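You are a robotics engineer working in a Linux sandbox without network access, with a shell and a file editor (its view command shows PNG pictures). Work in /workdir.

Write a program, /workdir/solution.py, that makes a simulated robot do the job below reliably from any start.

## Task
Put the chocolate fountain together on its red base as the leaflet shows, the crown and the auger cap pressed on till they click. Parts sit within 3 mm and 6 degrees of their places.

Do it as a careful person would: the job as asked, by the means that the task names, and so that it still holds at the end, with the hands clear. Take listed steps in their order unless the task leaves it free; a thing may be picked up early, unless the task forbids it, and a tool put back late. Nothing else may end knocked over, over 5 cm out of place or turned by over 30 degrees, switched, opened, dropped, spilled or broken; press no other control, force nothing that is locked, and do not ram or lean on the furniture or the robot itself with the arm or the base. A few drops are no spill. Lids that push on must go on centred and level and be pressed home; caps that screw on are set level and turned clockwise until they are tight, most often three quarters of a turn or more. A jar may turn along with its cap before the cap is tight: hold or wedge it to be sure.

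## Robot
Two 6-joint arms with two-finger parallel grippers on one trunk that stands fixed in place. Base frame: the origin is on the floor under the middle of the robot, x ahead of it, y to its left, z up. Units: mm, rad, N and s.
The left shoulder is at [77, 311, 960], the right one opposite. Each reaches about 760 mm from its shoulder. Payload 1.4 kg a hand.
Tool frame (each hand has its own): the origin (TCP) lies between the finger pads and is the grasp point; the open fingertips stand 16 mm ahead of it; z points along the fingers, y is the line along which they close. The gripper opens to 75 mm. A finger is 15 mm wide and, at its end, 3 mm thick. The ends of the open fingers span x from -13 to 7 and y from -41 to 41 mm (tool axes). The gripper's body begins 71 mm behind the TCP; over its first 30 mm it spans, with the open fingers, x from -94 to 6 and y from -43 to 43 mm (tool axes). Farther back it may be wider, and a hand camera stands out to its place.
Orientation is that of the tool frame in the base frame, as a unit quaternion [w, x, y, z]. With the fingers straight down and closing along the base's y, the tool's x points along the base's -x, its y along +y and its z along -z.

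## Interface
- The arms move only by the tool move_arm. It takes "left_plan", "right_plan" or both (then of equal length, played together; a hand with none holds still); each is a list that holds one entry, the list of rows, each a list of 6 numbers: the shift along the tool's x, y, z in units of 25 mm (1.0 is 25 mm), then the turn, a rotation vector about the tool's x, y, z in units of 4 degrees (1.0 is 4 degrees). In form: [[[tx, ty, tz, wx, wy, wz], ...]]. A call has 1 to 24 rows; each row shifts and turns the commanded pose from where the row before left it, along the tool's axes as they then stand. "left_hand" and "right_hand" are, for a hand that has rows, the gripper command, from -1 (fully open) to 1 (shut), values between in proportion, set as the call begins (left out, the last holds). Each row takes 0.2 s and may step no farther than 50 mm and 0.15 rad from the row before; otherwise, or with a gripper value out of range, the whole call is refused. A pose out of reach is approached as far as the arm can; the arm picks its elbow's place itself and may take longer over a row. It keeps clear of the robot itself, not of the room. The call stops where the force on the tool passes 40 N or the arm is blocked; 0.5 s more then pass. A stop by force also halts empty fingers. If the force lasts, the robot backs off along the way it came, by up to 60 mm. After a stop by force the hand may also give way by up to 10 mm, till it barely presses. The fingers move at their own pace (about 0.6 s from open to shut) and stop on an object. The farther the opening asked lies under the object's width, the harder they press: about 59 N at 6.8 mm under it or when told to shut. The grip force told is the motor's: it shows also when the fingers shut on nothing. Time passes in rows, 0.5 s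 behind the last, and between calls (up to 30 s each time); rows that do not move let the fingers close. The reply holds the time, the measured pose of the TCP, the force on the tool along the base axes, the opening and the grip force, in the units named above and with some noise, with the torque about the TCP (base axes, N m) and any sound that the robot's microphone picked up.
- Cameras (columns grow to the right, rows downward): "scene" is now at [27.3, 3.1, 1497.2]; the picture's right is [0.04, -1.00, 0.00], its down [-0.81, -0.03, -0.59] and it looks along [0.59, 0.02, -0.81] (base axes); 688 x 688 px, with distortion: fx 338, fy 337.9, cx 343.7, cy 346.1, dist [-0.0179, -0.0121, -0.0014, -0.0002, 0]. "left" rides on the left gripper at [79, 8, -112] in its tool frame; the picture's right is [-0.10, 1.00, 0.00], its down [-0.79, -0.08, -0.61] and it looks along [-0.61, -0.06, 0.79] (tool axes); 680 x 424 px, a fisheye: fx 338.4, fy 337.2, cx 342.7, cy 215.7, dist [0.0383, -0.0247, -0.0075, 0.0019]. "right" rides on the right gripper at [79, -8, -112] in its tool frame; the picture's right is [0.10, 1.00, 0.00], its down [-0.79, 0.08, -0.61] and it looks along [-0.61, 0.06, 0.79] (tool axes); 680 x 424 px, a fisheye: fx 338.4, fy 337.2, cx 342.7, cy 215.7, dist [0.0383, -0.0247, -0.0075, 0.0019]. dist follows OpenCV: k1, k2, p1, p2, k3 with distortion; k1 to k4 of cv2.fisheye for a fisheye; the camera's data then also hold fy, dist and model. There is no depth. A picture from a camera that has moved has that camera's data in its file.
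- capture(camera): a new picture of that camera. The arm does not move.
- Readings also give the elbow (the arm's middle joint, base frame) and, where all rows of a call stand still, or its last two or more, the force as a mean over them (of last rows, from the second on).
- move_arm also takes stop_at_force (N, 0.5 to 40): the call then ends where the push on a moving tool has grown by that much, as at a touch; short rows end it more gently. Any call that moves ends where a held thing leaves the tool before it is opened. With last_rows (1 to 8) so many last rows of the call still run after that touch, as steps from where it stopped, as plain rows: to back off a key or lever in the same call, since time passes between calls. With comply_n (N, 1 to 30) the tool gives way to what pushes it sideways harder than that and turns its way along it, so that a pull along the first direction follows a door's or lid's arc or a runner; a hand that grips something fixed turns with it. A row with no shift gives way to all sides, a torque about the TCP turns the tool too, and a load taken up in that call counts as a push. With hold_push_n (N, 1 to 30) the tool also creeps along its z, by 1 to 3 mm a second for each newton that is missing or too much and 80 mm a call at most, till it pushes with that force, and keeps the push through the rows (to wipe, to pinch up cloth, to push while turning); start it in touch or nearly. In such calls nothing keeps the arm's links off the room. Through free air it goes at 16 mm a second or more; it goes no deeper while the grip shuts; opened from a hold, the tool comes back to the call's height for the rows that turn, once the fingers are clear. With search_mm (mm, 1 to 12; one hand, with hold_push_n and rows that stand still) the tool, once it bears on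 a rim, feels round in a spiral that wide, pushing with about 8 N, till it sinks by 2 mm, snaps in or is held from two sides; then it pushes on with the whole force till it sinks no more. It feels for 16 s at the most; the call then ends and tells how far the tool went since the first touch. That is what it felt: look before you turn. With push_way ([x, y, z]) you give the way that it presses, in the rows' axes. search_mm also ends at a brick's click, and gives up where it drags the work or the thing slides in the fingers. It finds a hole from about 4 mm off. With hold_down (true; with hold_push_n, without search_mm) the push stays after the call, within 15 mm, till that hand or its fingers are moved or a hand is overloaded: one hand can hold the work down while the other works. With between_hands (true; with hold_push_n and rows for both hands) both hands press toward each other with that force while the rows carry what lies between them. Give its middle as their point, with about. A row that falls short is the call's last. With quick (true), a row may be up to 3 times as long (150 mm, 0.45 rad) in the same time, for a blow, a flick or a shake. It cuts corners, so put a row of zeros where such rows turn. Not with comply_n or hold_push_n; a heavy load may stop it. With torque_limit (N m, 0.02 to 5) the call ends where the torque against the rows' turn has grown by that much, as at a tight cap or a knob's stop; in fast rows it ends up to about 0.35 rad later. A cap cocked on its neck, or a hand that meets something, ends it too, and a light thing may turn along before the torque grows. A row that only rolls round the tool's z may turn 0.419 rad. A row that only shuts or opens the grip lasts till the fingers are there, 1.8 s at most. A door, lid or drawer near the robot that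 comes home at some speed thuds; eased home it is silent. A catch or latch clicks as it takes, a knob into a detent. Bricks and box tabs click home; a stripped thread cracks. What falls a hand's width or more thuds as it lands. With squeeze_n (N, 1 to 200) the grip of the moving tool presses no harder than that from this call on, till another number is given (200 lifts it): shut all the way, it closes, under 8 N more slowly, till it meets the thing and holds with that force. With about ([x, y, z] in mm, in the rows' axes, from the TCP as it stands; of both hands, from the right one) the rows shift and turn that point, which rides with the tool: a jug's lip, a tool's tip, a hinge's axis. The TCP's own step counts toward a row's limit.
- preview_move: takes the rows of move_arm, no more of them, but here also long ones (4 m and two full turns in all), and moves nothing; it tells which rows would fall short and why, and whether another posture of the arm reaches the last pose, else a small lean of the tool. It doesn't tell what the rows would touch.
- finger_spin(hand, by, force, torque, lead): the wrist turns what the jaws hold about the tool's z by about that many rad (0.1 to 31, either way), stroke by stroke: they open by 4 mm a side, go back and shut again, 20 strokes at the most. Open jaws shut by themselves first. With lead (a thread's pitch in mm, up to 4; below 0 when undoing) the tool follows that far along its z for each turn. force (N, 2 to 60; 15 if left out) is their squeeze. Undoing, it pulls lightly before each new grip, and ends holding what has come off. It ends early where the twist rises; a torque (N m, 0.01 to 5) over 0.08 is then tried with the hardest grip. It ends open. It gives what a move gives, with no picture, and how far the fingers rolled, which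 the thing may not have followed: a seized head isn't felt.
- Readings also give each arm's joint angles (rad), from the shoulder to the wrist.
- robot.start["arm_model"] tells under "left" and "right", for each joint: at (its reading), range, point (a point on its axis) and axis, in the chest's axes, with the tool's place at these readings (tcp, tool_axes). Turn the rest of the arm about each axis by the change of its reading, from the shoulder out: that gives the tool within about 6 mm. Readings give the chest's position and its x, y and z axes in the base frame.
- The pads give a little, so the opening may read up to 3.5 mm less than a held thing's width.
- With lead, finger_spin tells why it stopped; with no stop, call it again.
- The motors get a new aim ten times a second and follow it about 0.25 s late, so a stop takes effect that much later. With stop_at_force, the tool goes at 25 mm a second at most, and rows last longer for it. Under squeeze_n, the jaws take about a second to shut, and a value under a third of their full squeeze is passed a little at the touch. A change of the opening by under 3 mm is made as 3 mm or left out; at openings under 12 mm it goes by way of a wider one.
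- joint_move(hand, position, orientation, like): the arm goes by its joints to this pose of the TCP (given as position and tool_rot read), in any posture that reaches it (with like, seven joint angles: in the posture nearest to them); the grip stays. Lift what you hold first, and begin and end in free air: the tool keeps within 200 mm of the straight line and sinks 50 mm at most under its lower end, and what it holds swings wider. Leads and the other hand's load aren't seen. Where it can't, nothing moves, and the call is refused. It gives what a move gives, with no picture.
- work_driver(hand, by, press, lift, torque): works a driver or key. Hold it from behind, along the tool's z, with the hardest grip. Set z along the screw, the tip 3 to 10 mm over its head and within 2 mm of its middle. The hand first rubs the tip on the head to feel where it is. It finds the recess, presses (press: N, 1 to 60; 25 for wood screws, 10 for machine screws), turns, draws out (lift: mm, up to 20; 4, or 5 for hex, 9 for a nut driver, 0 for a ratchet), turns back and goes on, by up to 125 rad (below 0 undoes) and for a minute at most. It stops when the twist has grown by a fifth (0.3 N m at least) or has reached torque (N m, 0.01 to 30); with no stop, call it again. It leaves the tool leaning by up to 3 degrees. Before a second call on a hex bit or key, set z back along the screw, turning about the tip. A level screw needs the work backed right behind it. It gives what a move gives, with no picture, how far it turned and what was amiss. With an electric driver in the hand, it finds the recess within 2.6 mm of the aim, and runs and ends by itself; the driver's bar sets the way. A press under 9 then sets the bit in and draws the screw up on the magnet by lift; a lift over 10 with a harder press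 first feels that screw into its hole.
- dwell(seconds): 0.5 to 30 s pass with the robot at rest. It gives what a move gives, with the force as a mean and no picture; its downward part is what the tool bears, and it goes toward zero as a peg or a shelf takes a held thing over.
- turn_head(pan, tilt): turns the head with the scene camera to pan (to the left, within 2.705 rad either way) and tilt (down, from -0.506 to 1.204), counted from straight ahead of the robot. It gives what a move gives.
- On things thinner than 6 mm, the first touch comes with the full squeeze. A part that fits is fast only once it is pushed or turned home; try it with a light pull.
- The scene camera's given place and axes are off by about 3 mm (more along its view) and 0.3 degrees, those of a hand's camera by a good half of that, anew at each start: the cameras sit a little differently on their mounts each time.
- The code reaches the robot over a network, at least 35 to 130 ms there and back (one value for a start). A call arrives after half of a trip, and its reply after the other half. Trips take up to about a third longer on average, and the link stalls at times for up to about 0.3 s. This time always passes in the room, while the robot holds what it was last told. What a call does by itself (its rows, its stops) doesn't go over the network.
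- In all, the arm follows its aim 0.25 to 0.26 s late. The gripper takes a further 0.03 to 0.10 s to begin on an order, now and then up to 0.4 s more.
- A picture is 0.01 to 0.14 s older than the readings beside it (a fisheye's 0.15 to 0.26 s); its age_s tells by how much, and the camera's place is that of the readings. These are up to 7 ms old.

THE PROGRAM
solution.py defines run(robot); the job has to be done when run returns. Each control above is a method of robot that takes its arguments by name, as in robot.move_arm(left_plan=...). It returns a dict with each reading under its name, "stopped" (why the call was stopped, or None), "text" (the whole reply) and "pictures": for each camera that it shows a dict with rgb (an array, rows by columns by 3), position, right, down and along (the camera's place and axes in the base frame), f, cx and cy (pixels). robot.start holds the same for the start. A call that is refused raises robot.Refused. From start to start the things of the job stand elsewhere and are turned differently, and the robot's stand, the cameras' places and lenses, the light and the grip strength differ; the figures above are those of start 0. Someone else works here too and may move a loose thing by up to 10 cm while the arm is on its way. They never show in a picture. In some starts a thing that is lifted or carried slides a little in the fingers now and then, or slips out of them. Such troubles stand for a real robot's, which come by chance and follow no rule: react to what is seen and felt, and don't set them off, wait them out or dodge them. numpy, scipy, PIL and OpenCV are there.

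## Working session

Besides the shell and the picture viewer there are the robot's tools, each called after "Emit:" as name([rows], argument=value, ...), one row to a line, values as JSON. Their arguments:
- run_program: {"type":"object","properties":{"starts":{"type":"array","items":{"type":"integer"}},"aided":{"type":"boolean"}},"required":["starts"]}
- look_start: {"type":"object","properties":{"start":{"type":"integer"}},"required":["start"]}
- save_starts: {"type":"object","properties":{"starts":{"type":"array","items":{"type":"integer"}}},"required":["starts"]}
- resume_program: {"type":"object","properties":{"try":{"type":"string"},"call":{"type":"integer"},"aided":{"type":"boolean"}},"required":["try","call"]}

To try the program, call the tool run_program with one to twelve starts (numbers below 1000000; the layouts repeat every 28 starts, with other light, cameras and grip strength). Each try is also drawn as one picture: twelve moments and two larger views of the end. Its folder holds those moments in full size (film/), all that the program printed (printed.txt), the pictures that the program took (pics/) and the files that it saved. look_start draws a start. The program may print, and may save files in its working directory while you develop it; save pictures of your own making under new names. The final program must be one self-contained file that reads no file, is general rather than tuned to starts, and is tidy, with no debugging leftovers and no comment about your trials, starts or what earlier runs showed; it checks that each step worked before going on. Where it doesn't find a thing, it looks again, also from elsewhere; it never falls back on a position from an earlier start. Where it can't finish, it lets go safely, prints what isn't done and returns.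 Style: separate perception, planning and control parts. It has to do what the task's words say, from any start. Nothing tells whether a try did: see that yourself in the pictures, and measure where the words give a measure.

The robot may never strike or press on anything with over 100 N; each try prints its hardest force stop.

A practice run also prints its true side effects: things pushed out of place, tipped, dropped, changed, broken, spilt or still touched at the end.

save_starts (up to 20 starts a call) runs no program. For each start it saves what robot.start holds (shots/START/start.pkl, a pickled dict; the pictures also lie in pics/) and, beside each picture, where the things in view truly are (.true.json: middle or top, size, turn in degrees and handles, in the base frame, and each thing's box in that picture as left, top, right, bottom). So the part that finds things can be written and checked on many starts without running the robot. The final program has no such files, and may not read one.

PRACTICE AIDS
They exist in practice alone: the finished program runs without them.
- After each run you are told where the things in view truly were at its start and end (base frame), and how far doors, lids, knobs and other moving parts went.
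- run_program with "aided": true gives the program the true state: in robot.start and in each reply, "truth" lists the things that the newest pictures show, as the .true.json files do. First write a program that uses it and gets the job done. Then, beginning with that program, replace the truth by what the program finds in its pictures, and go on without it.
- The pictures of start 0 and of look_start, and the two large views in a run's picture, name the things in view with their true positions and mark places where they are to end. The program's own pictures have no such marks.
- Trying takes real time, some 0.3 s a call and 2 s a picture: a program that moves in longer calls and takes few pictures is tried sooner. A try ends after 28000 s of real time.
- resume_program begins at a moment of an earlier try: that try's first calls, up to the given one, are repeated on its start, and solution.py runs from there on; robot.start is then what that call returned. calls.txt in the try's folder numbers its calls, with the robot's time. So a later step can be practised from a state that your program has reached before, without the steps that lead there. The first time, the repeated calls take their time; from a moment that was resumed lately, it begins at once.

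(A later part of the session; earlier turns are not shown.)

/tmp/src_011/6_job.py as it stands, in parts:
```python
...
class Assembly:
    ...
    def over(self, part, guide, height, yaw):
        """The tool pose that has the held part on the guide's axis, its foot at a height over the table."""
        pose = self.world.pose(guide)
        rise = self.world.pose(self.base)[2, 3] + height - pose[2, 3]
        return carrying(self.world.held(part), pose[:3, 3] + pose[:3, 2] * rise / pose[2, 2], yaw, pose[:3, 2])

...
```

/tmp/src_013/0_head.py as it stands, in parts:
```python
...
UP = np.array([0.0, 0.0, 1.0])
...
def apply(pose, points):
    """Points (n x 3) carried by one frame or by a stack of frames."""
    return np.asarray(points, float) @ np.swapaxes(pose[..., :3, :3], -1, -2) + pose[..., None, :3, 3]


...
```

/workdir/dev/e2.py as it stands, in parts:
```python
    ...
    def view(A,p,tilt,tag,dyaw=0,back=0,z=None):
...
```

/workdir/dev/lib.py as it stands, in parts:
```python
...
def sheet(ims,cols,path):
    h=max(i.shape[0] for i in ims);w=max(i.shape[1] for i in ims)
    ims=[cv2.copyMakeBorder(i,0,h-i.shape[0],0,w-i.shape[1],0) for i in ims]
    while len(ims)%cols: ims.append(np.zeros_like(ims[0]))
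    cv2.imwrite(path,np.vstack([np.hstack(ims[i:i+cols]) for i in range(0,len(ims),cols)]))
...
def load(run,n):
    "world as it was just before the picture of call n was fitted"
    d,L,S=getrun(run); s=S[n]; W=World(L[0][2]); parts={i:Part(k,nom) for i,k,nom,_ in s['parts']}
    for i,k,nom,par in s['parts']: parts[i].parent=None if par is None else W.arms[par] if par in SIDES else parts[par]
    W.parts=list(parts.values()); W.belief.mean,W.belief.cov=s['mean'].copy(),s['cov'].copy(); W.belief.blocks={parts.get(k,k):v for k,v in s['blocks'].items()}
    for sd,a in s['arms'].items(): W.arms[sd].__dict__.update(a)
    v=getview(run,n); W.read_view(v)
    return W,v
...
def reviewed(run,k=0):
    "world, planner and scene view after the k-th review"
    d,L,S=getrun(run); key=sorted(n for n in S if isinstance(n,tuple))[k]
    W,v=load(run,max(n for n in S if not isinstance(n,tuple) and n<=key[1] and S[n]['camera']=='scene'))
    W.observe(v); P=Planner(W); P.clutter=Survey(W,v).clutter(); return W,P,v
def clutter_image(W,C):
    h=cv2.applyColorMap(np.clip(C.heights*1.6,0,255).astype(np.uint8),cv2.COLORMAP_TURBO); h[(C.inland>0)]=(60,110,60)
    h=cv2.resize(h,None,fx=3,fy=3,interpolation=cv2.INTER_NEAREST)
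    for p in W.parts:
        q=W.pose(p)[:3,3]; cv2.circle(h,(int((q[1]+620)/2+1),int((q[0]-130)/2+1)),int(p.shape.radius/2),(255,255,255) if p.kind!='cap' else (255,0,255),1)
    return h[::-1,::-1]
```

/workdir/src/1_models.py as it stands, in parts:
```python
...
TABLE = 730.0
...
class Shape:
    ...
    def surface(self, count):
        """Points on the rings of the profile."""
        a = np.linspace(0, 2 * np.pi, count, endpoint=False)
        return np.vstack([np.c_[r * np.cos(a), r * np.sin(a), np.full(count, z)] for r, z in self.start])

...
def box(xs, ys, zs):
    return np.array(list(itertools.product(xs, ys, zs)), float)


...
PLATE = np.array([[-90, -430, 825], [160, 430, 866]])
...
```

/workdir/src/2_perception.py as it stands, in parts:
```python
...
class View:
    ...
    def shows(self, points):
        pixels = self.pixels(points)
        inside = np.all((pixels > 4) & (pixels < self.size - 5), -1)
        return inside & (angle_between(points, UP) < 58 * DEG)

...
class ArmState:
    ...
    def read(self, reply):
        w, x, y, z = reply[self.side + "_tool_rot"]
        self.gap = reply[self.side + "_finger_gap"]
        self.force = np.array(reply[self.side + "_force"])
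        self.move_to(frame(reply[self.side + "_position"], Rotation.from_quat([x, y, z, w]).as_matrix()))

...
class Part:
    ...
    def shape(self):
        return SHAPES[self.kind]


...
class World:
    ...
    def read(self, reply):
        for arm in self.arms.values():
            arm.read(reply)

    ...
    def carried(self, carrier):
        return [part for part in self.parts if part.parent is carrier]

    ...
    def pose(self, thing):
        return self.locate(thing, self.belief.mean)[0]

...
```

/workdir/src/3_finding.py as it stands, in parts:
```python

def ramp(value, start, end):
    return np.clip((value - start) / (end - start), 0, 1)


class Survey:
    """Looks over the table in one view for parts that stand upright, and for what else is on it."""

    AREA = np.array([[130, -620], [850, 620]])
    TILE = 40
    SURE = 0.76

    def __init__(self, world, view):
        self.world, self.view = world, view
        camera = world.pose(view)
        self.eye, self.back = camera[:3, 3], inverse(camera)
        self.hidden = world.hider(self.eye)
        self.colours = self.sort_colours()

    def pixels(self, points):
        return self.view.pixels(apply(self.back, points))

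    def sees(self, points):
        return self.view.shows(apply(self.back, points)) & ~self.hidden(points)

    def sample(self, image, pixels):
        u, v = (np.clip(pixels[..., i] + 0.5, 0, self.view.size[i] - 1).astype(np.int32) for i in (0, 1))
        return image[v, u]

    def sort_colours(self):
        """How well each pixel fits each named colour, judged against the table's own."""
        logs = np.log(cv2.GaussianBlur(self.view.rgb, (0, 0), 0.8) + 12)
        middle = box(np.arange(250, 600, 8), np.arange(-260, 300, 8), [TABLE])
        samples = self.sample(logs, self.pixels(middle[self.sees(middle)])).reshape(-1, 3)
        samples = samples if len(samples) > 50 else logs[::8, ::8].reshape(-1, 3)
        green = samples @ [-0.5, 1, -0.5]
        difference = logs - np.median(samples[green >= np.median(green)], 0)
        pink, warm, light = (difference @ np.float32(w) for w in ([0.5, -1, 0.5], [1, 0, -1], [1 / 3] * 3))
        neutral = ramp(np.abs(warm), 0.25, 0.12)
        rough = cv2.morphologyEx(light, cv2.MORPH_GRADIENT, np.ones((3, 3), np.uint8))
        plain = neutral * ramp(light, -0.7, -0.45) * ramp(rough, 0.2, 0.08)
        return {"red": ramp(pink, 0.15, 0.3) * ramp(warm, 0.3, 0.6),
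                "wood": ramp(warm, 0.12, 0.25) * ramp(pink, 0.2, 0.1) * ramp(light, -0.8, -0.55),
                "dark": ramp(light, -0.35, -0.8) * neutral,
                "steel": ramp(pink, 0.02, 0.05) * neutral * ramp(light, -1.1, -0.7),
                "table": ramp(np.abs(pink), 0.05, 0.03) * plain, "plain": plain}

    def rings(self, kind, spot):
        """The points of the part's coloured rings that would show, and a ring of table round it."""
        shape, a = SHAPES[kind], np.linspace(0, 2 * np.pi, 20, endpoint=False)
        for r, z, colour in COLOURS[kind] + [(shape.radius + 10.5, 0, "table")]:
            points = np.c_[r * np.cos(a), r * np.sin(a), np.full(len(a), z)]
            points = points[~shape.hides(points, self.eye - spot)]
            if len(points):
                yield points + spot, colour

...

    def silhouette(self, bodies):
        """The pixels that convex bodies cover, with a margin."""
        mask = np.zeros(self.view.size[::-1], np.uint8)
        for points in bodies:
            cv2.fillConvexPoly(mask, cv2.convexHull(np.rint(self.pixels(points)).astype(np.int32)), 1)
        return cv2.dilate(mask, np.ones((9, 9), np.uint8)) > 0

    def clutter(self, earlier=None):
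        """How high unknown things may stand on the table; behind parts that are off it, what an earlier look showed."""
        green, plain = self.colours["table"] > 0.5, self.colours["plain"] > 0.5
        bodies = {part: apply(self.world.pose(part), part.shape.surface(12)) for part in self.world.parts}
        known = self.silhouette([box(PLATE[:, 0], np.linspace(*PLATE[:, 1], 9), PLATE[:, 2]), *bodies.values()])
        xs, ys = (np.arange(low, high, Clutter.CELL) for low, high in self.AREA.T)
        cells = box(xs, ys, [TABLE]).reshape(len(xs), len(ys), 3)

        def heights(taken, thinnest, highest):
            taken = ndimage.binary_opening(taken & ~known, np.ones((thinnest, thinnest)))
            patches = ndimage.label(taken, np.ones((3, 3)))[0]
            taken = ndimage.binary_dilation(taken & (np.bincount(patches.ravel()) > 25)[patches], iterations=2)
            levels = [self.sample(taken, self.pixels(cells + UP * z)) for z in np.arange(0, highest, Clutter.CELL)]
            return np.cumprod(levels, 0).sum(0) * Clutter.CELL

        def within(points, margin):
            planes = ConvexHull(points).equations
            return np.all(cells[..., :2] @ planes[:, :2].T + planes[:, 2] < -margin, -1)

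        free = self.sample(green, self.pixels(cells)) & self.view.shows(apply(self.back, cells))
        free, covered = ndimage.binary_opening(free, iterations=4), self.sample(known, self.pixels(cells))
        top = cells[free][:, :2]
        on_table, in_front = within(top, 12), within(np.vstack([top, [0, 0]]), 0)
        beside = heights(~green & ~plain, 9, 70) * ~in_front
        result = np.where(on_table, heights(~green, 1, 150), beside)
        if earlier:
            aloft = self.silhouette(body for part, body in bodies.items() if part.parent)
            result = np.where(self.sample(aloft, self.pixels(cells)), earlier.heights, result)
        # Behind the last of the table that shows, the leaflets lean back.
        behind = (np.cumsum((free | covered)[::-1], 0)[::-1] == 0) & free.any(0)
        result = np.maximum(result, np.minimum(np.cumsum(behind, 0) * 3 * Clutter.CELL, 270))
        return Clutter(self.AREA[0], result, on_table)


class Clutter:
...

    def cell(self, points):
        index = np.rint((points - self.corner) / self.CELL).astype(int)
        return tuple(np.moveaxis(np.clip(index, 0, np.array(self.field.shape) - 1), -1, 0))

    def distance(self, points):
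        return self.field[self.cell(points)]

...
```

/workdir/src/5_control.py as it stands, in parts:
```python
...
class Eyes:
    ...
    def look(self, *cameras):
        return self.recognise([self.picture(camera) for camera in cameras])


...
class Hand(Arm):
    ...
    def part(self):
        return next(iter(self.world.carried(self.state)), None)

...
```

View /workdir/dev/a.png

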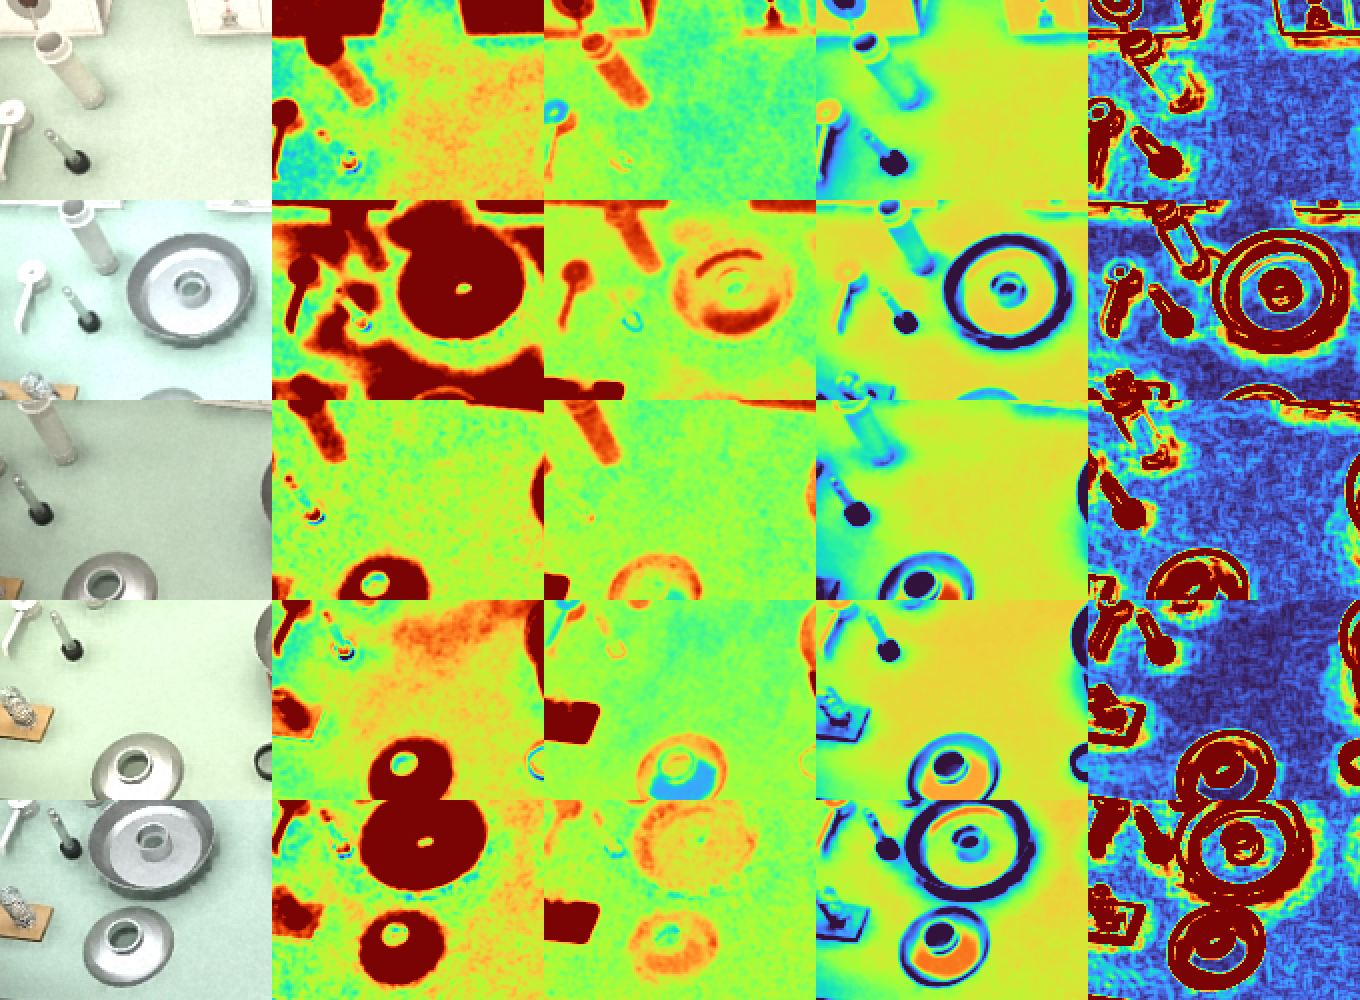

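```bash
cd /workdir; python3 - <<'E'
p='src/3_finding.py'; s=open(p).read()
old=s[s.index("    def sort_colours(self):"):s.index("    def rings(self, kind, spot):")]
new='''    def sort_colours(self):
        """How well each pixel fits each named colour, judged against the table's own."""
        rgb = cv2.GaussianBlur(self.view.rgb, (0, 0), 0.8)
        logs = np.log(rgb + 12)
        middle = box(np.arange(250, 600, 8), np.arange(-260, 300, 8), [TABLE])
        samples = self.sample(logs, self.pixels(middle[self.sees(middle)])).reshape(-1, 3)
        samples = samples if len(samples) > 50 else logs[::8, ::8].reshape(-1, 3)
        green = samples @ [-0.5, 1, -0.5]
        difference = logs - np.median(samples[green >= np.median(green)], 0)
        # An overexposed channel may be as bright as the table would be there.
        clipped = (rgb > 246) & (rgb.min(2, keepdims=True) < 246)
        restored = np.where(clipped, difference.max(2, keepdims=True), difference)
        hues = np.float32([[0.5, -1, 0.5], [1, 0, -1], [1 / 3] * 3])
        (pink, warm, light), (off_green, off_grey, _) = (np.moveaxis(d @ hues.T, 2, 0) for d in (difference, restored))
        neutral = ramp(np.abs(warm), 0.25, 0.12)
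        rough = cv2.morphologyEx(light, cv2.MORPH_GRADIENT, np.ones((3, 3), np.uint8))
        plain = neutral * ramp(light, -0.7, -0.45) * ramp(rough, 0.2, 0.08)
        table = ramp(np.abs(off_green), 0.05, 0.03) * plain
        return {"red": ramp(pink, 0.15, 0.3) * ramp(warm, 0.3, 0.6),
                "wood": ramp(warm, 0.12, 0.25) * ramp(pink, 0.2, 0.1) * ramp(light, -0.8, -0.55),
                "dark": ramp(light, -0.35, -0.8) * neutral,
                "steel": ramp(pink, 0.02, 0.05) * neutral * ramp(light, -1.1, -0.7),
                "plain": plain, "table": table, "bare": table * ramp(off_grey, WARM + 0.02, WARM - 0.02)}

'''
s=s.replace(old,new).replace('green, plain = self.colours["table"] > 0.5, self.colours["plain"] > 0.5','green, plain = self.colours["bare"] > 0.5, self.colours["plain"] > 0.5')
s=s.replace("def ramp(","WARM = 0.04\n\n\ndef ramp(",1)
open(p,'w').write(s)
E
cd dev; export OMP_NUM_THREADS=1 OPENBLAS_NUM_THREADS=1; cat > t_cl3.py <<'E'
from lib import *
def cyl(x,y,r,z0,z1): return np.array([(x+r*np.cos(a),y+r*np.sin(a),z) for a in np.arange(8)*np.pi/4 for z in np.arange(z0,z1+1,8)])
TRUE={'bar':cyl(450,363,16,735,855),'plu':cyl(360,363,3,735,816),'spr':cyl(250,383,11,740,796)}
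def cases():
    for d in sorted(glob.glob('/workdir/runs/01[345]*')):
        r=os.path.basename(d)
        for k in (1,6):
            try: W,P,v=reviewed(r,k)
            except Exception as e: continue
            yield '%s:%d'%(r[1:3]+'_'+r[9:],k),W,v
def score(name,W,v):
    S=Survey(W,v); C=S.clutter()
    miss={k:C.distance(p).max() for k,p in TRUE.items() if S.sees(p).mean()>0.9}
    xs=130+6*np.arange(C.heights.shape[0]); ys=-620+6*np.arange(C.heights.shape[1])
    zone=(ys>-250)&(ys<300); back=xs[np.flatnonzero((C.inland[:,(ys>-100)&(ys<100)]>0).mean(1)>0.3).max()]-24
    h=C.heights[xs<back][:,zone]
    return C,'%s %s ph %d/%d'%(name,' '.join('%s%d'%kv for kv in miss.items() if kv[1]>4),(h>0).sum(),h.max())
if __name__=='__main__':
    if not os.path.exists('/tmp/cases.pkl'): pickle.dump([(n,W,v) for n,W,v in cases() if not v.edge_maps.clear()],open('/tmp/cases.pkl','wb'))
    Z=pickle.load(open('/tmp/cases.pkl','rb')); ims=[]; out=[]
    for n,W,v in Z:
        if len(sys.argv)>1 and n not in sys.argv[1].split(','): continue
        C,t=score(n,W,v); out.append(t)
        S=Survey(W,v); im=v.rgb[...,::-1].copy(); im[S.colours['bare']<=0.5]*=[0.6,0.6,1]
        ims+=[cv2.resize(im[200:500,60:630].astype(np.uint8),None,fx=1.2,fy=1.2),clutter_image(W,C)]
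    print(len(out),' | '.join(o for o in out if not o.endswith('  ph 0/0')))
    if len(sys.argv)>1: sheet(ims,2,'a.png')
E
time python3 t_cl3.py
```

```text
40 13_31:1 bar52 plu48 spr82 ph 199/150 | 13_31:6 bar52 plu48 spr82 ph 207/150 | 13_48:1 bar9 ph 276/150 | 13_48:6 bar9 ph 316/150 | 14_29:1 bar48 plu10 spr40 ph 1211/150 | 14_29:6 bar48 plu9 spr53 ph 109/72 | 14_32:1 bar57 plu28 spr82 ph 276/180 | 14_32:6 bar57 plu28 spr82 ph 275/180 | 14_39:1 bar55 plu13 spr75 ph 203/150 | 14_39:6 bar57 plu13 spr75 ph 218/150 | 14_45:1 bar5 ph 64/150 | 14_45:6 bar5 ph 425/180 | 14_48:1 bar10 ph 19/150 | 14_48:6 bar9 ph 318/162 | 14_49:1  ph 830/270 | 14_49:6  ph 600/234 | 15_30:1 bar71 plu46 spr56 ph 1220/270 | 15_30:6 bar71 plu46 spr56 ph 1357/270 | 15_33:1 bar27 plu46 spr53 ph 566/150 | 15_33:6 bar71 plu46 spr53 ph 381/150 | 15_34:1 bar70 plu26 spr56 ph 1096/198 | 15_34:6 bar70 plu26 spr53 ph 437/270 | 15_35:1 bar107 plu93 spr61 ph 459/270 | 15_35:6 bar107 plu93 spr61 ph 459/270 | 15_36:1 bar46 plu40 spr82 ph 302/150 | 15_36:6 bar45 plu40 spr82 ph 342/150 | 15_39:1 bar57 plu13 spr75 ph 197/150 | 15_39:6 bar57 plu13 spr75 ph 804/270 | 15_41:1 bar37 plu33 spr33 ph 51/216 | 15_41:6 bar37 plu33 spr33 ph 155/150 | 15_46:1 bar64 plu56 spr40 ph 28/96 | 15_46:6 bar61 plu56 spr40 ph 0/0 | 15_49:6 plu5 ph 671/270 | 15_50:1 bar39 plu33 spr29 ph 24/30 | 15_50:6 bar39 plu33 spr29 ph 32/36 | 15_52:1 bar49 plu46 spr33 ph 11/150 | 15_52:6 bar49 plu47 spr33 ph 26/150 | 15_54:1 bar62 plu18 spr75 ph 27/150 | 15_54:6 bar61 plu18 spr75 ph 500/162
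real	0m36.694s
user	0m33.542s
sys	0m3.047s
```

```bash
cd /workdir/dev; export OMP_NUM_THREADS=1 OPENBLAS_NUM_THREADS=1; python3 - <<'E'
import json,glob,collections,pickle
T=collections.defaultdict(dict)
for f in glob.glob('/workdir/shots/*/pics/*.true.json'):
    n=int(f.split('/')[3])%28
    for x in json.load(open(f))['things']: T[n][x['name']]=x['centre']
for n in range(28): print(n,[T[n].get(k,[0,0])[:2] for k in('pump barrel','pump plunger','pump spring','small parts board')],end=' ; ')
print(set(k for n in T for k in T[n]))
pickle.dump(dict(T),open('/tmp/T.pkl','wb'))
E
```

```text
0 [[0, 0], [510.0, 413.0], [400.0, 433.0], [400.0, 463.0]] ; 1 [[0, 0], [510.0, 363.0], [400.0, 383.0], [400.0, 413.0]] ; 2 [[0, 0], [510.0, 413.0], [400.0, 433.0], [400.0, 463.0]] ; 3 [[0, 0], [460.0, 413.0], [350.0, 433.0], [350.0, 463.0]] ; 4 [[0, 0], [460.0, 263.0], [350.0, 283.0], [350.0, 313.0]] ; 5 [[0, 0], [510.0, 413.0], [400.0, 433.0], [400.0, 463.0]] ; 6 [[0, 0], [510.0, 263.0], [400.0, 283.0], [400.0, 313.0]] ; 7 [[0, 0], [510.0, 463.0], [400.0, 483.0], [400.0, 513.0]] ; 8 [[550.0, 413.0], [460.0, 413.0], [350.0, 433.0], [350.0, 463.0]] ; 9 [[0, 0], [460.0, 413.0], [350.0, 433.0], [350.0, 463.0]] ; 10 [[0, 0], [510.0, 313.0], [400.0, 333.0], [400.0, 363.0]] ; 11 [[0, 0], [460.0, 313.0], [350.0, 333.0], [350.0, 363.0]] ; 12 [[0, 0], [510.0, 313.0], [400.0, 333.0], [400.0, 363.0]] ; 13 [[500.0, 362.0], [410.0, 363.0], [300.0, 383.0], [300.0, 413.0]] ; 14 [[550.0, 412.0], [460.0, 413.0], [350.0, 433.0], [350.0, 463.0]] ; 15 [[0, 0], [460.0, 313.0], [350.0, 333.0], [350.0, 363.0]] ; 16 [[600.0, 412.0], [510.0, 413.0], [400.0, 433.0], [400.0, 463.0]] ; 17 [[450.0, 363.0], [360.0, 363.0], [250.0, 383.0], [0, 0]] ; 18 [[500.0, 412.0], [410.0, 413.0], [300.0, 433.0], [300.0, 463.0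]] ; 19 [[0, 0], [460.0, 363.0], [350.0, 383.0], [350.0, 413.0]] ; 20 [[450.0, 362.0], [360.0, 363.0], [250.0, 383.0], [250.0, 413.0]] ; 21 [[0, 0], [360.0, 363.0], [250.0, 383.0], [0, 0]] ; 22 [[500.0, 362.0], [410.0, 363.0], [300.0, 383.0], [300.0, 413.0]] ; 23 [[500.0, 413.0], [410.0, 413.0], [300.0, 433.0], [0, 0]] ; 24 [[0, 0], [410.0, 313.0], [300.0, 333.0], [300.0, 363.0]] ; 25 [[0, 0], [510.0, 313.0], [400.0, 333.0], [400.0, 363.0]] ; 26 [[0, 0], [460.0, 313.0], [350.0, 333.0], [350.0, 363.0]] ; 27 [[550.0, 413.0], [460.0, 413.0], [350.0, 433.0], [350.0, 463.0]] ; {'pump plunger', 'fountain auger', 'tier spacer', 'fountain tower', 'sauce crock', 'medium tier', 'fountain crown', 'orange napkin', 'large tier', 'peg stand', 'fountain basin', 'pump spring', 'small parts board', 'pump barrel', 'small tier', 'auger cap', 'green tea towel', 'fountain base', 'valve ball', 'leaflet'}
```

```bash
cd /workdir/dev; export OMP_NUM_THREADS=1 OPENBLAS_NUM_THREADS=1; cat > t_cl3.py <<'E'
from lib import *
T=pickle.load(open('/tmp/T.pkl','rb'))
def cyl(x,y,r,z0,z1): return np.array([(x+r*np.cos(a),y+r*np.sin(a),z) for a in np.arange(8)*np.pi/4 for z in np.arange(z0,z1+1,8)])
def score(name,W,v):
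    px,py,_=T[int(name.split('_')[1].split(':')[0])%28]['pump plunger']
    TRUE={'bar':cyl(px+90,py,15,735,855),'plu':cyl(px,py,3,735,816),'spr':cyl(px-110,py+20,11,740,796)}
    S=Survey(W,v); C=S.clutter()
    miss={k:C.distance(p).max() for k,p in TRUE.items() if S.sees(p).mean()>0.9}
    xs=130+6*np.arange(C.heights.shape[0]); ys=-620+6*np.arange(C.heights.shape[1])
    h=C.heights[(xs<px+170)&(xs>px-150)][:,(ys>py-600)&(ys<py-50)]
    return C,'%s %s ph %d/%d'%(name,' '.join('%s%d'%kv for kv in miss.items() if kv[1]>5),(h>0).sum(),h.max())
if __name__=='__main__':
    Z=pickle.load(open('/tmp/cases.pkl','rb')); ims=[]; out=[]
    for n,W,v in Z:
        if len(sys.argv)>1 and n not in sys.argv[1].split(','): continue
        C,t=score(n,W,v); out.append(t)
        S=Survey(W,v); im=v.rgb[...,::-1].copy(); im[S.colours['bare']<=0.5]*=[0.6,0.6,1]
        ims+=[cv2.resize(im[200:500,60:630].astype(np.uint8),None,fx=1.2,fy=1.2),clutter_image(W,C)]
    print(len(out),' | '.join(o for o in out if not o.endswith('  ph 0/0')))
    if len(sys.argv)>1: sheet(ims,2,'a.png')
E
python3 t_cl3.py; python3 t_cl3.py 15_50:1,15_30:1,14_29:1
```

```text
40 13_31:1  ph 49/72 | 13_31:6  ph 58/96 | 13_48:1 bar5 ph 284/150 | 13_48:6 bar5 ph 308/150 | 14_29:1  ph 47/30 | 14_39:1  ph 4/36 | 14_39:6  ph 24/36 | 14_45:6  ph 21/84 | 14_48:1 bar5 ph 6/18 | 14_48:6 bar5 ph 8/18 | 14_49:1  ph 85/150 | 15_30:1  ph 22/78 | 15_30:6  ph 236/150 | 15_33:1  ph 700/150 | 15_33:6  ph 74/150 | 15_34:1  ph 666/150 | 15_34:6  ph 23/36 | 15_35:1  ph 51/150 | 15_35:6  ph 53/150 | 15_36:1  ph 41/150 | 15_36:6  ph 43/150 | 15_39:1  ph 2/18 | 15_39:6  ph 1/18 | 15_41:1  ph 58/234 | 15_41:6  ph 29/150 | 15_46:1  ph 28/96 | 15_46:6 bar5 ph 0/0 | 15_49:1  ph 3/36 | 15_49:6 plu5 ph 0/0 | 15_50:1  ph 25/30 | 15_50:6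  ph 33/36 | 15_54:1  ph 19/30 | 15_54:6  ph 19/150
3 14_29:1  ph 47/30 | 15_30:1  ph 22/78 | 15_50:1  ph 25/30
```

View /workdir/dev/a.png

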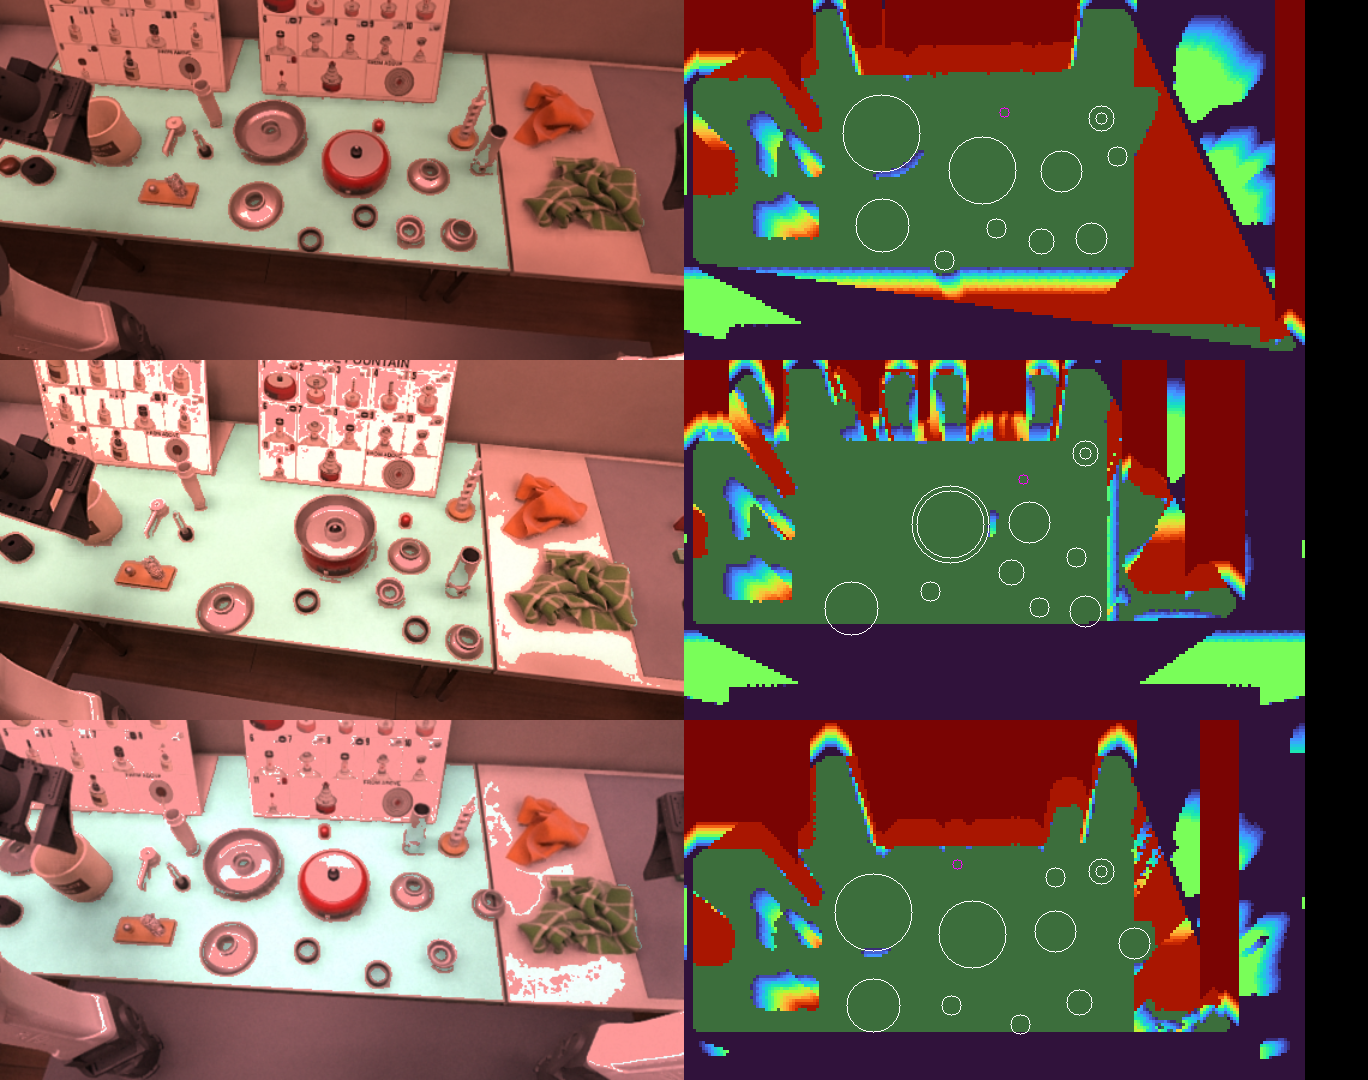

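```bash
cd /workdir; python3 - <<'E'
p='src/3_finding.py'; s=open(p).read()
s=s.replace('''        middle = box(np.arange(250, 600, 8), np.arange(-260, 300, 8), [TABLE])
        samples = self.sample(logs, self.pixels(middle[self.sees(middle)])).reshape(-1, 3)
''','''        samples = self.sample(logs, self.middle).reshape(-1, 3)
''')
s=s.replace('''        self.colours = self.sort_colours()
''','''        middle = box(np.arange(250, 600, 8), np.arange(-260, 300, 8), [TABLE])
        self.middle = self.pixels(middle[self.sees(middle)])
        self.colours = self.sort_colours()
''')
s=s.replace('''    def clutter(self, earlier=None):''','''    def bare_table(self):
        """The pixels of the table's colour, in wide stretches that reach to its middle."""
        stretches = ndimage.label(ndimage.binary_opening(self.colours["bare"] > 0.5, np.ones((3, 3))))[0]
        counts = np.bincount(self.sample(stretches, self.middle), minlength=stretches.max() + 1)
        return (counts > 0.03 * counts[1:].max(initial=0))[stretches] & (stretches > 0)

    def clutter(self, earlier=None):''')
s=s.replace('green, plain = self.colours["bare"] > 0.5,','green, plain = self.bare_table(),')
open(p,'w').write(s)
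E
cd dev; export OMP_NUM_THREADS=1 OPENBLAS_NUM_THREADS=1; sed -i "s/im\[S.colours\['bare'\]<=0.5\]/im[~S.bare_table()]/" t_cl3.py; python3 t_cl3.py;  python3 t_cl3.py 13_48:1,15_30:6,15_33:1,15_34:1
```

```text
40 13_31:1  ph 58/84 | 13_31:6  ph 58/96 | 13_48:1 bar5 ph 321/150 | 13_48:6 bar5 ph 311/150 | 14_29:1  ph 47/30 | 14_39:1  ph 4/36 | 14_39:6  ph 24/36 | 14_45:6  ph 21/84 | 14_48:1 bar5 ph 6/18 | 14_48:6 bar5 ph 8/18 | 14_49:1  ph 96/150 | 15_30:1  ph 25/78 | 15_30:6  ph 238/150 | 15_33:1  ph 707/150 | 15_33:6  ph 76/150 | 15_34:1  ph 666/150 | 15_34:6  ph 23/36 | 15_35:1  ph 52/150 | 15_35:6  ph 54/150 | 15_36:1  ph 44/150 | 15_36:6  ph 45/150 | 15_39:1  ph 3/150 | 15_39:6  ph 3/150 | 15_41:1  ph 64/234 | 15_41:6  ph 29/150 | 15_46:1  ph 28/96 | 15_46:6 bar5 ph 0/0 | 15_49:1  ph 7/36 | 15_50:1  ph 33/30 | 15_50:6  ph 33/36 | 15_54:1  ph 113/234 | 15_54:6  ph 28/150
4 13_48:1 bar5 ph 321/150 | 15_30:6  ph 238/150 | 15_33:1  ph 707/150 | 15_34:1  ph 666/150
```

View /workdir/dev/a.png

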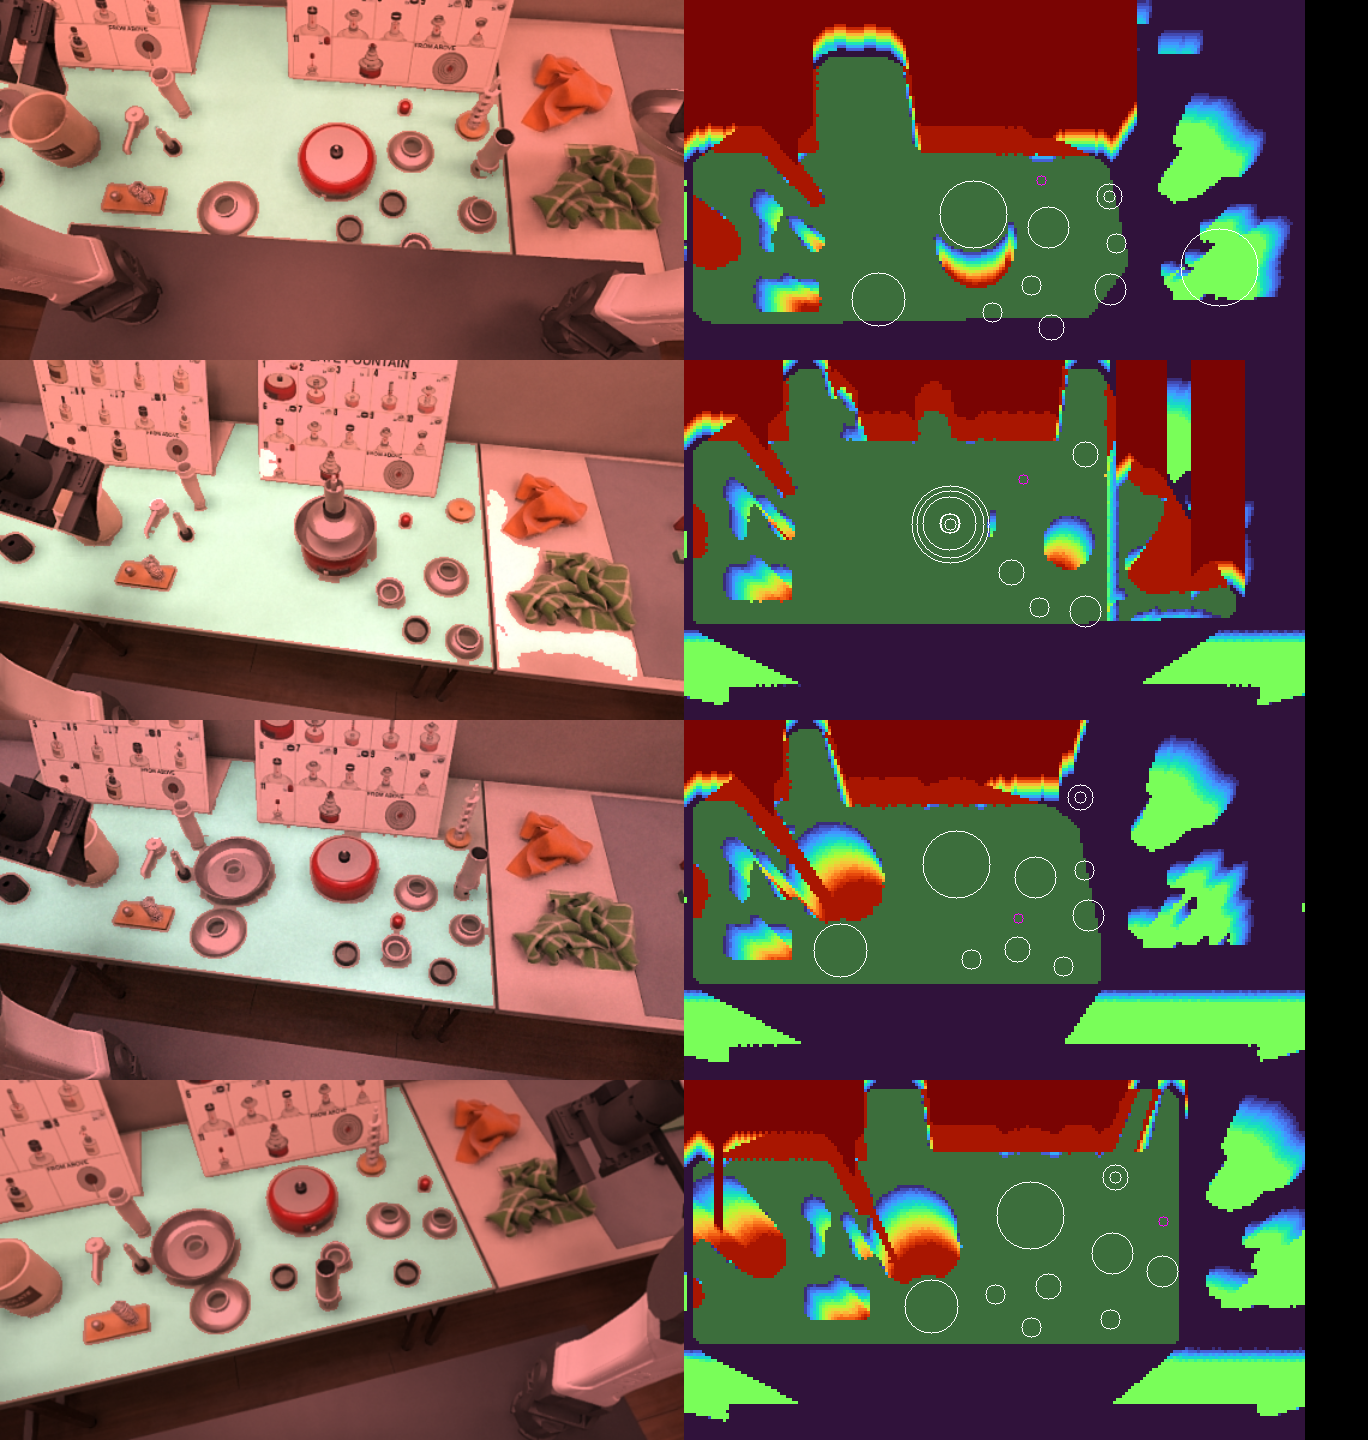

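```bash
cd /workdir; python3 - <<'E'
p='src/3_finding.py'; s=open(p).read()
s=s.replace('''        middle = box(np.arange(250, 600, 8), np.arange(-260, 300, 8), [TABLE])
        self.middle = self.pixels(middle[self.sees(middle)])
''','')
s=s.replace('''        samples = self.sample(logs, self.middle).reshape(-1, 3)
''','''        middle = box(np.arange(250, 600, 8), np.arange(-260, 300, 8), [TABLE])
        samples = self.sample(logs, self.pixels(middle[self.sees(middle)])).reshape(-1, 3)
''')
s=s.replace("WARM = 0.04\n\n\n","").replace("WARM + 0.02, WARM - 0.02","0.06, 0.02")
s=s.replace("(rgb > 246) & (rgb.min(2, keepdims=True) < 246)","(rgb > self.CLIPPED) & (rgb.min(2, keepdims=True) < self.CLIPPED)").replace("    SURE = 0.76\n","    SURE = 0.76\n    CLIPPED = 246\n")
old=s[s.index("    def silhouette(self, bodies):"):s.index("    def cell(self, points):")]
new='''    def silhouette(self, bodies):
        """The pixels that convex bodies and their shadows cover."""
        mask = np.zeros(self.view.size[::-1], np.uint8)
        for points in bodies:
            cv2.fillConvexPoly(mask, cv2.convexHull(np.rint(self.pixels(points)).astype(np.int32)), 1)
        return cv2.dilate(mask, cv2.getStructuringElement(cv2.MORPH_ELLIPSE, (15, 15))) > 0

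    def bare_table(self):
        """The pixels of the table's colour, but for stretches that are overexposed all over."""
        stretches, count = ndimage.label(ndimage.binary_opening(self.colours["bare"] > 0.5, np.ones((3, 3))))
        clipped = ndimage.mean(self.view.smooth.max(2) > self.CLIPPED, stretches, np.arange(1, count + 1))
        return np.r_[False, clipped < 0.8][stretches]

    def clutter(self, earlier=None):
        """How high unknown things may stand on the table; what the parts hide is taken from an earlier look."""
        bodies = {part: apply(self.world.pose(part), part.shape.surface(12)) for part in self.world.parts}
        known = self.silhouette([box(PLATE[:, 0], np.linspace(*PLATE[:, 1], 9), PLATE[:, 2]), *bodies.values()])
        green = self.bare_table()
        taken = np.array([~green, ~green & (self.colours["plain"] < 0.5)]) & ~known
        if earlier:
            new = [part for part in self.world.carried(None) if earlier.distance(self.world.pose(part)[:3, 3]) < 0]
            new += [other for part in new for other in self.world.carried(part)]
            taken |= earlier.taken & known & ~self.silhouette(bodies[part] for part in new)
        xs, ys = (np.arange(low, high, Clutter.CELL) for low, high in self.AREA.T)
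        cells = box(xs, ys, [TABLE]).reshape(len(xs), len(ys), 3)

        def heights(mask, thinnest, highest):
            mask = ndimage.binary_opening(mask, np.ones((thinnest, thinnest)))
            patches = ndimage.label(mask, np.ones((3, 3)))[0]
            mask = ndimage.binary_dilation(mask & (np.bincount(patches.ravel()) > 25)[patches], iterations=2)
            levels = [self.sample(mask, self.pixels(cells + UP * z)) for z in np.arange(0, highest, Clutter.CELL)]
            return np.cumprod(levels, 0).sum(0) * Clutter.CELL

        def within(points, margin):
            planes = ConvexHull(points).equations
            return np.all(cells[..., :2] @ planes[:, :2].T + planes[:, 2] < -margin, -1)

        free = self.sample(green, self.pixels(cells)) & self.view.shows(apply(self.back, cells))
        free, covered = ndimage.binary_opening(free, iterations=4), self.sample(known & ~taken[0], self.pixels(cells))
        top = cells[free][:, :2]
        on_table, in_front = within(top, 12), within(np.vstack([top, [0, 0]]), 0)
        result = np.where(on_table, heights(taken[0], 1, 150), heights(taken[1], 9, 70) * ~in_front)
        # Behind the last of the table that shows, the leaflets lean back.
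        behind = (np.cumsum((free | covered)[::-1], 0)[::-1] == 0) & free.any(0)
        result = np.maximum(result, np.minimum(np.cumsum(behind, 0) * 3 * Clutter.CELL, 270))
        return Clutter(self.AREA[0], result, on_table, taken)


class Clutter:
    """The things that are no parts of the fountain, as heights over a grid on the table."""

    CELL = 6

    def __init__(self, corner, heights, on_table, taken):
        self.corner, self.heights = np.r_[corner, TABLE], heights
        self.taken = taken      # the pixels of the scene camera that they cover
        filled = np.arange(0, 340, self.CELL) < heights[..., None]
        self.field = ndimage.distance_transform_edt(~filled).astype(np.float32) * self.CELL - self.CELL / 2
        self.inland = ndimage.distance_transform_edt(on_table & (heights == 0)) * self.CELL

'''
s=s.replace(old,new)
open(p,'w').write(s)
E
cd dev; export OMP_NUM_THREADS=1 OPENBLAS_NUM_THREADS=1; python3 t_cl3.py;  python3 t_cl3.py 15_30:6,15_35:1,15_41:1,15_54:1
```

```text
40 13_48:1 bar5 ph 288/150 | 13_48:6 bar5 ph 305/150 | 14_39:1  ph 2/18 | 14_39:6  ph 1/18 | 14_48:1 bar5 ph 1/18 | 14_48:6 bar5 ph 3/18 | 14_49:1  ph 89/150 | 15_30:6  ph 217/150 | 15_33:1  ph 681/150 | 15_33:6  ph 7/150 | 15_34:1  ph 653/150 | 15_35:1  ph 8/150 | 15_35:6  ph 32/150 | 15_36:1  ph 6/150 | 15_36:6  ph 6/150 | 15_39:1  ph 2/150 | 15_39:6  ph 2/150 | 15_41:1  ph 9/150 | 15_41:6  ph 3/150 | 15_46:6 bar5 ph 0/0 | 15_49:1  ph 4/18 | 15_54:6  ph 1/150
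4 15_30:6  ph 217/150 | 15_35:1  ph 8/150 | 15_41:1  ph 9/150
```

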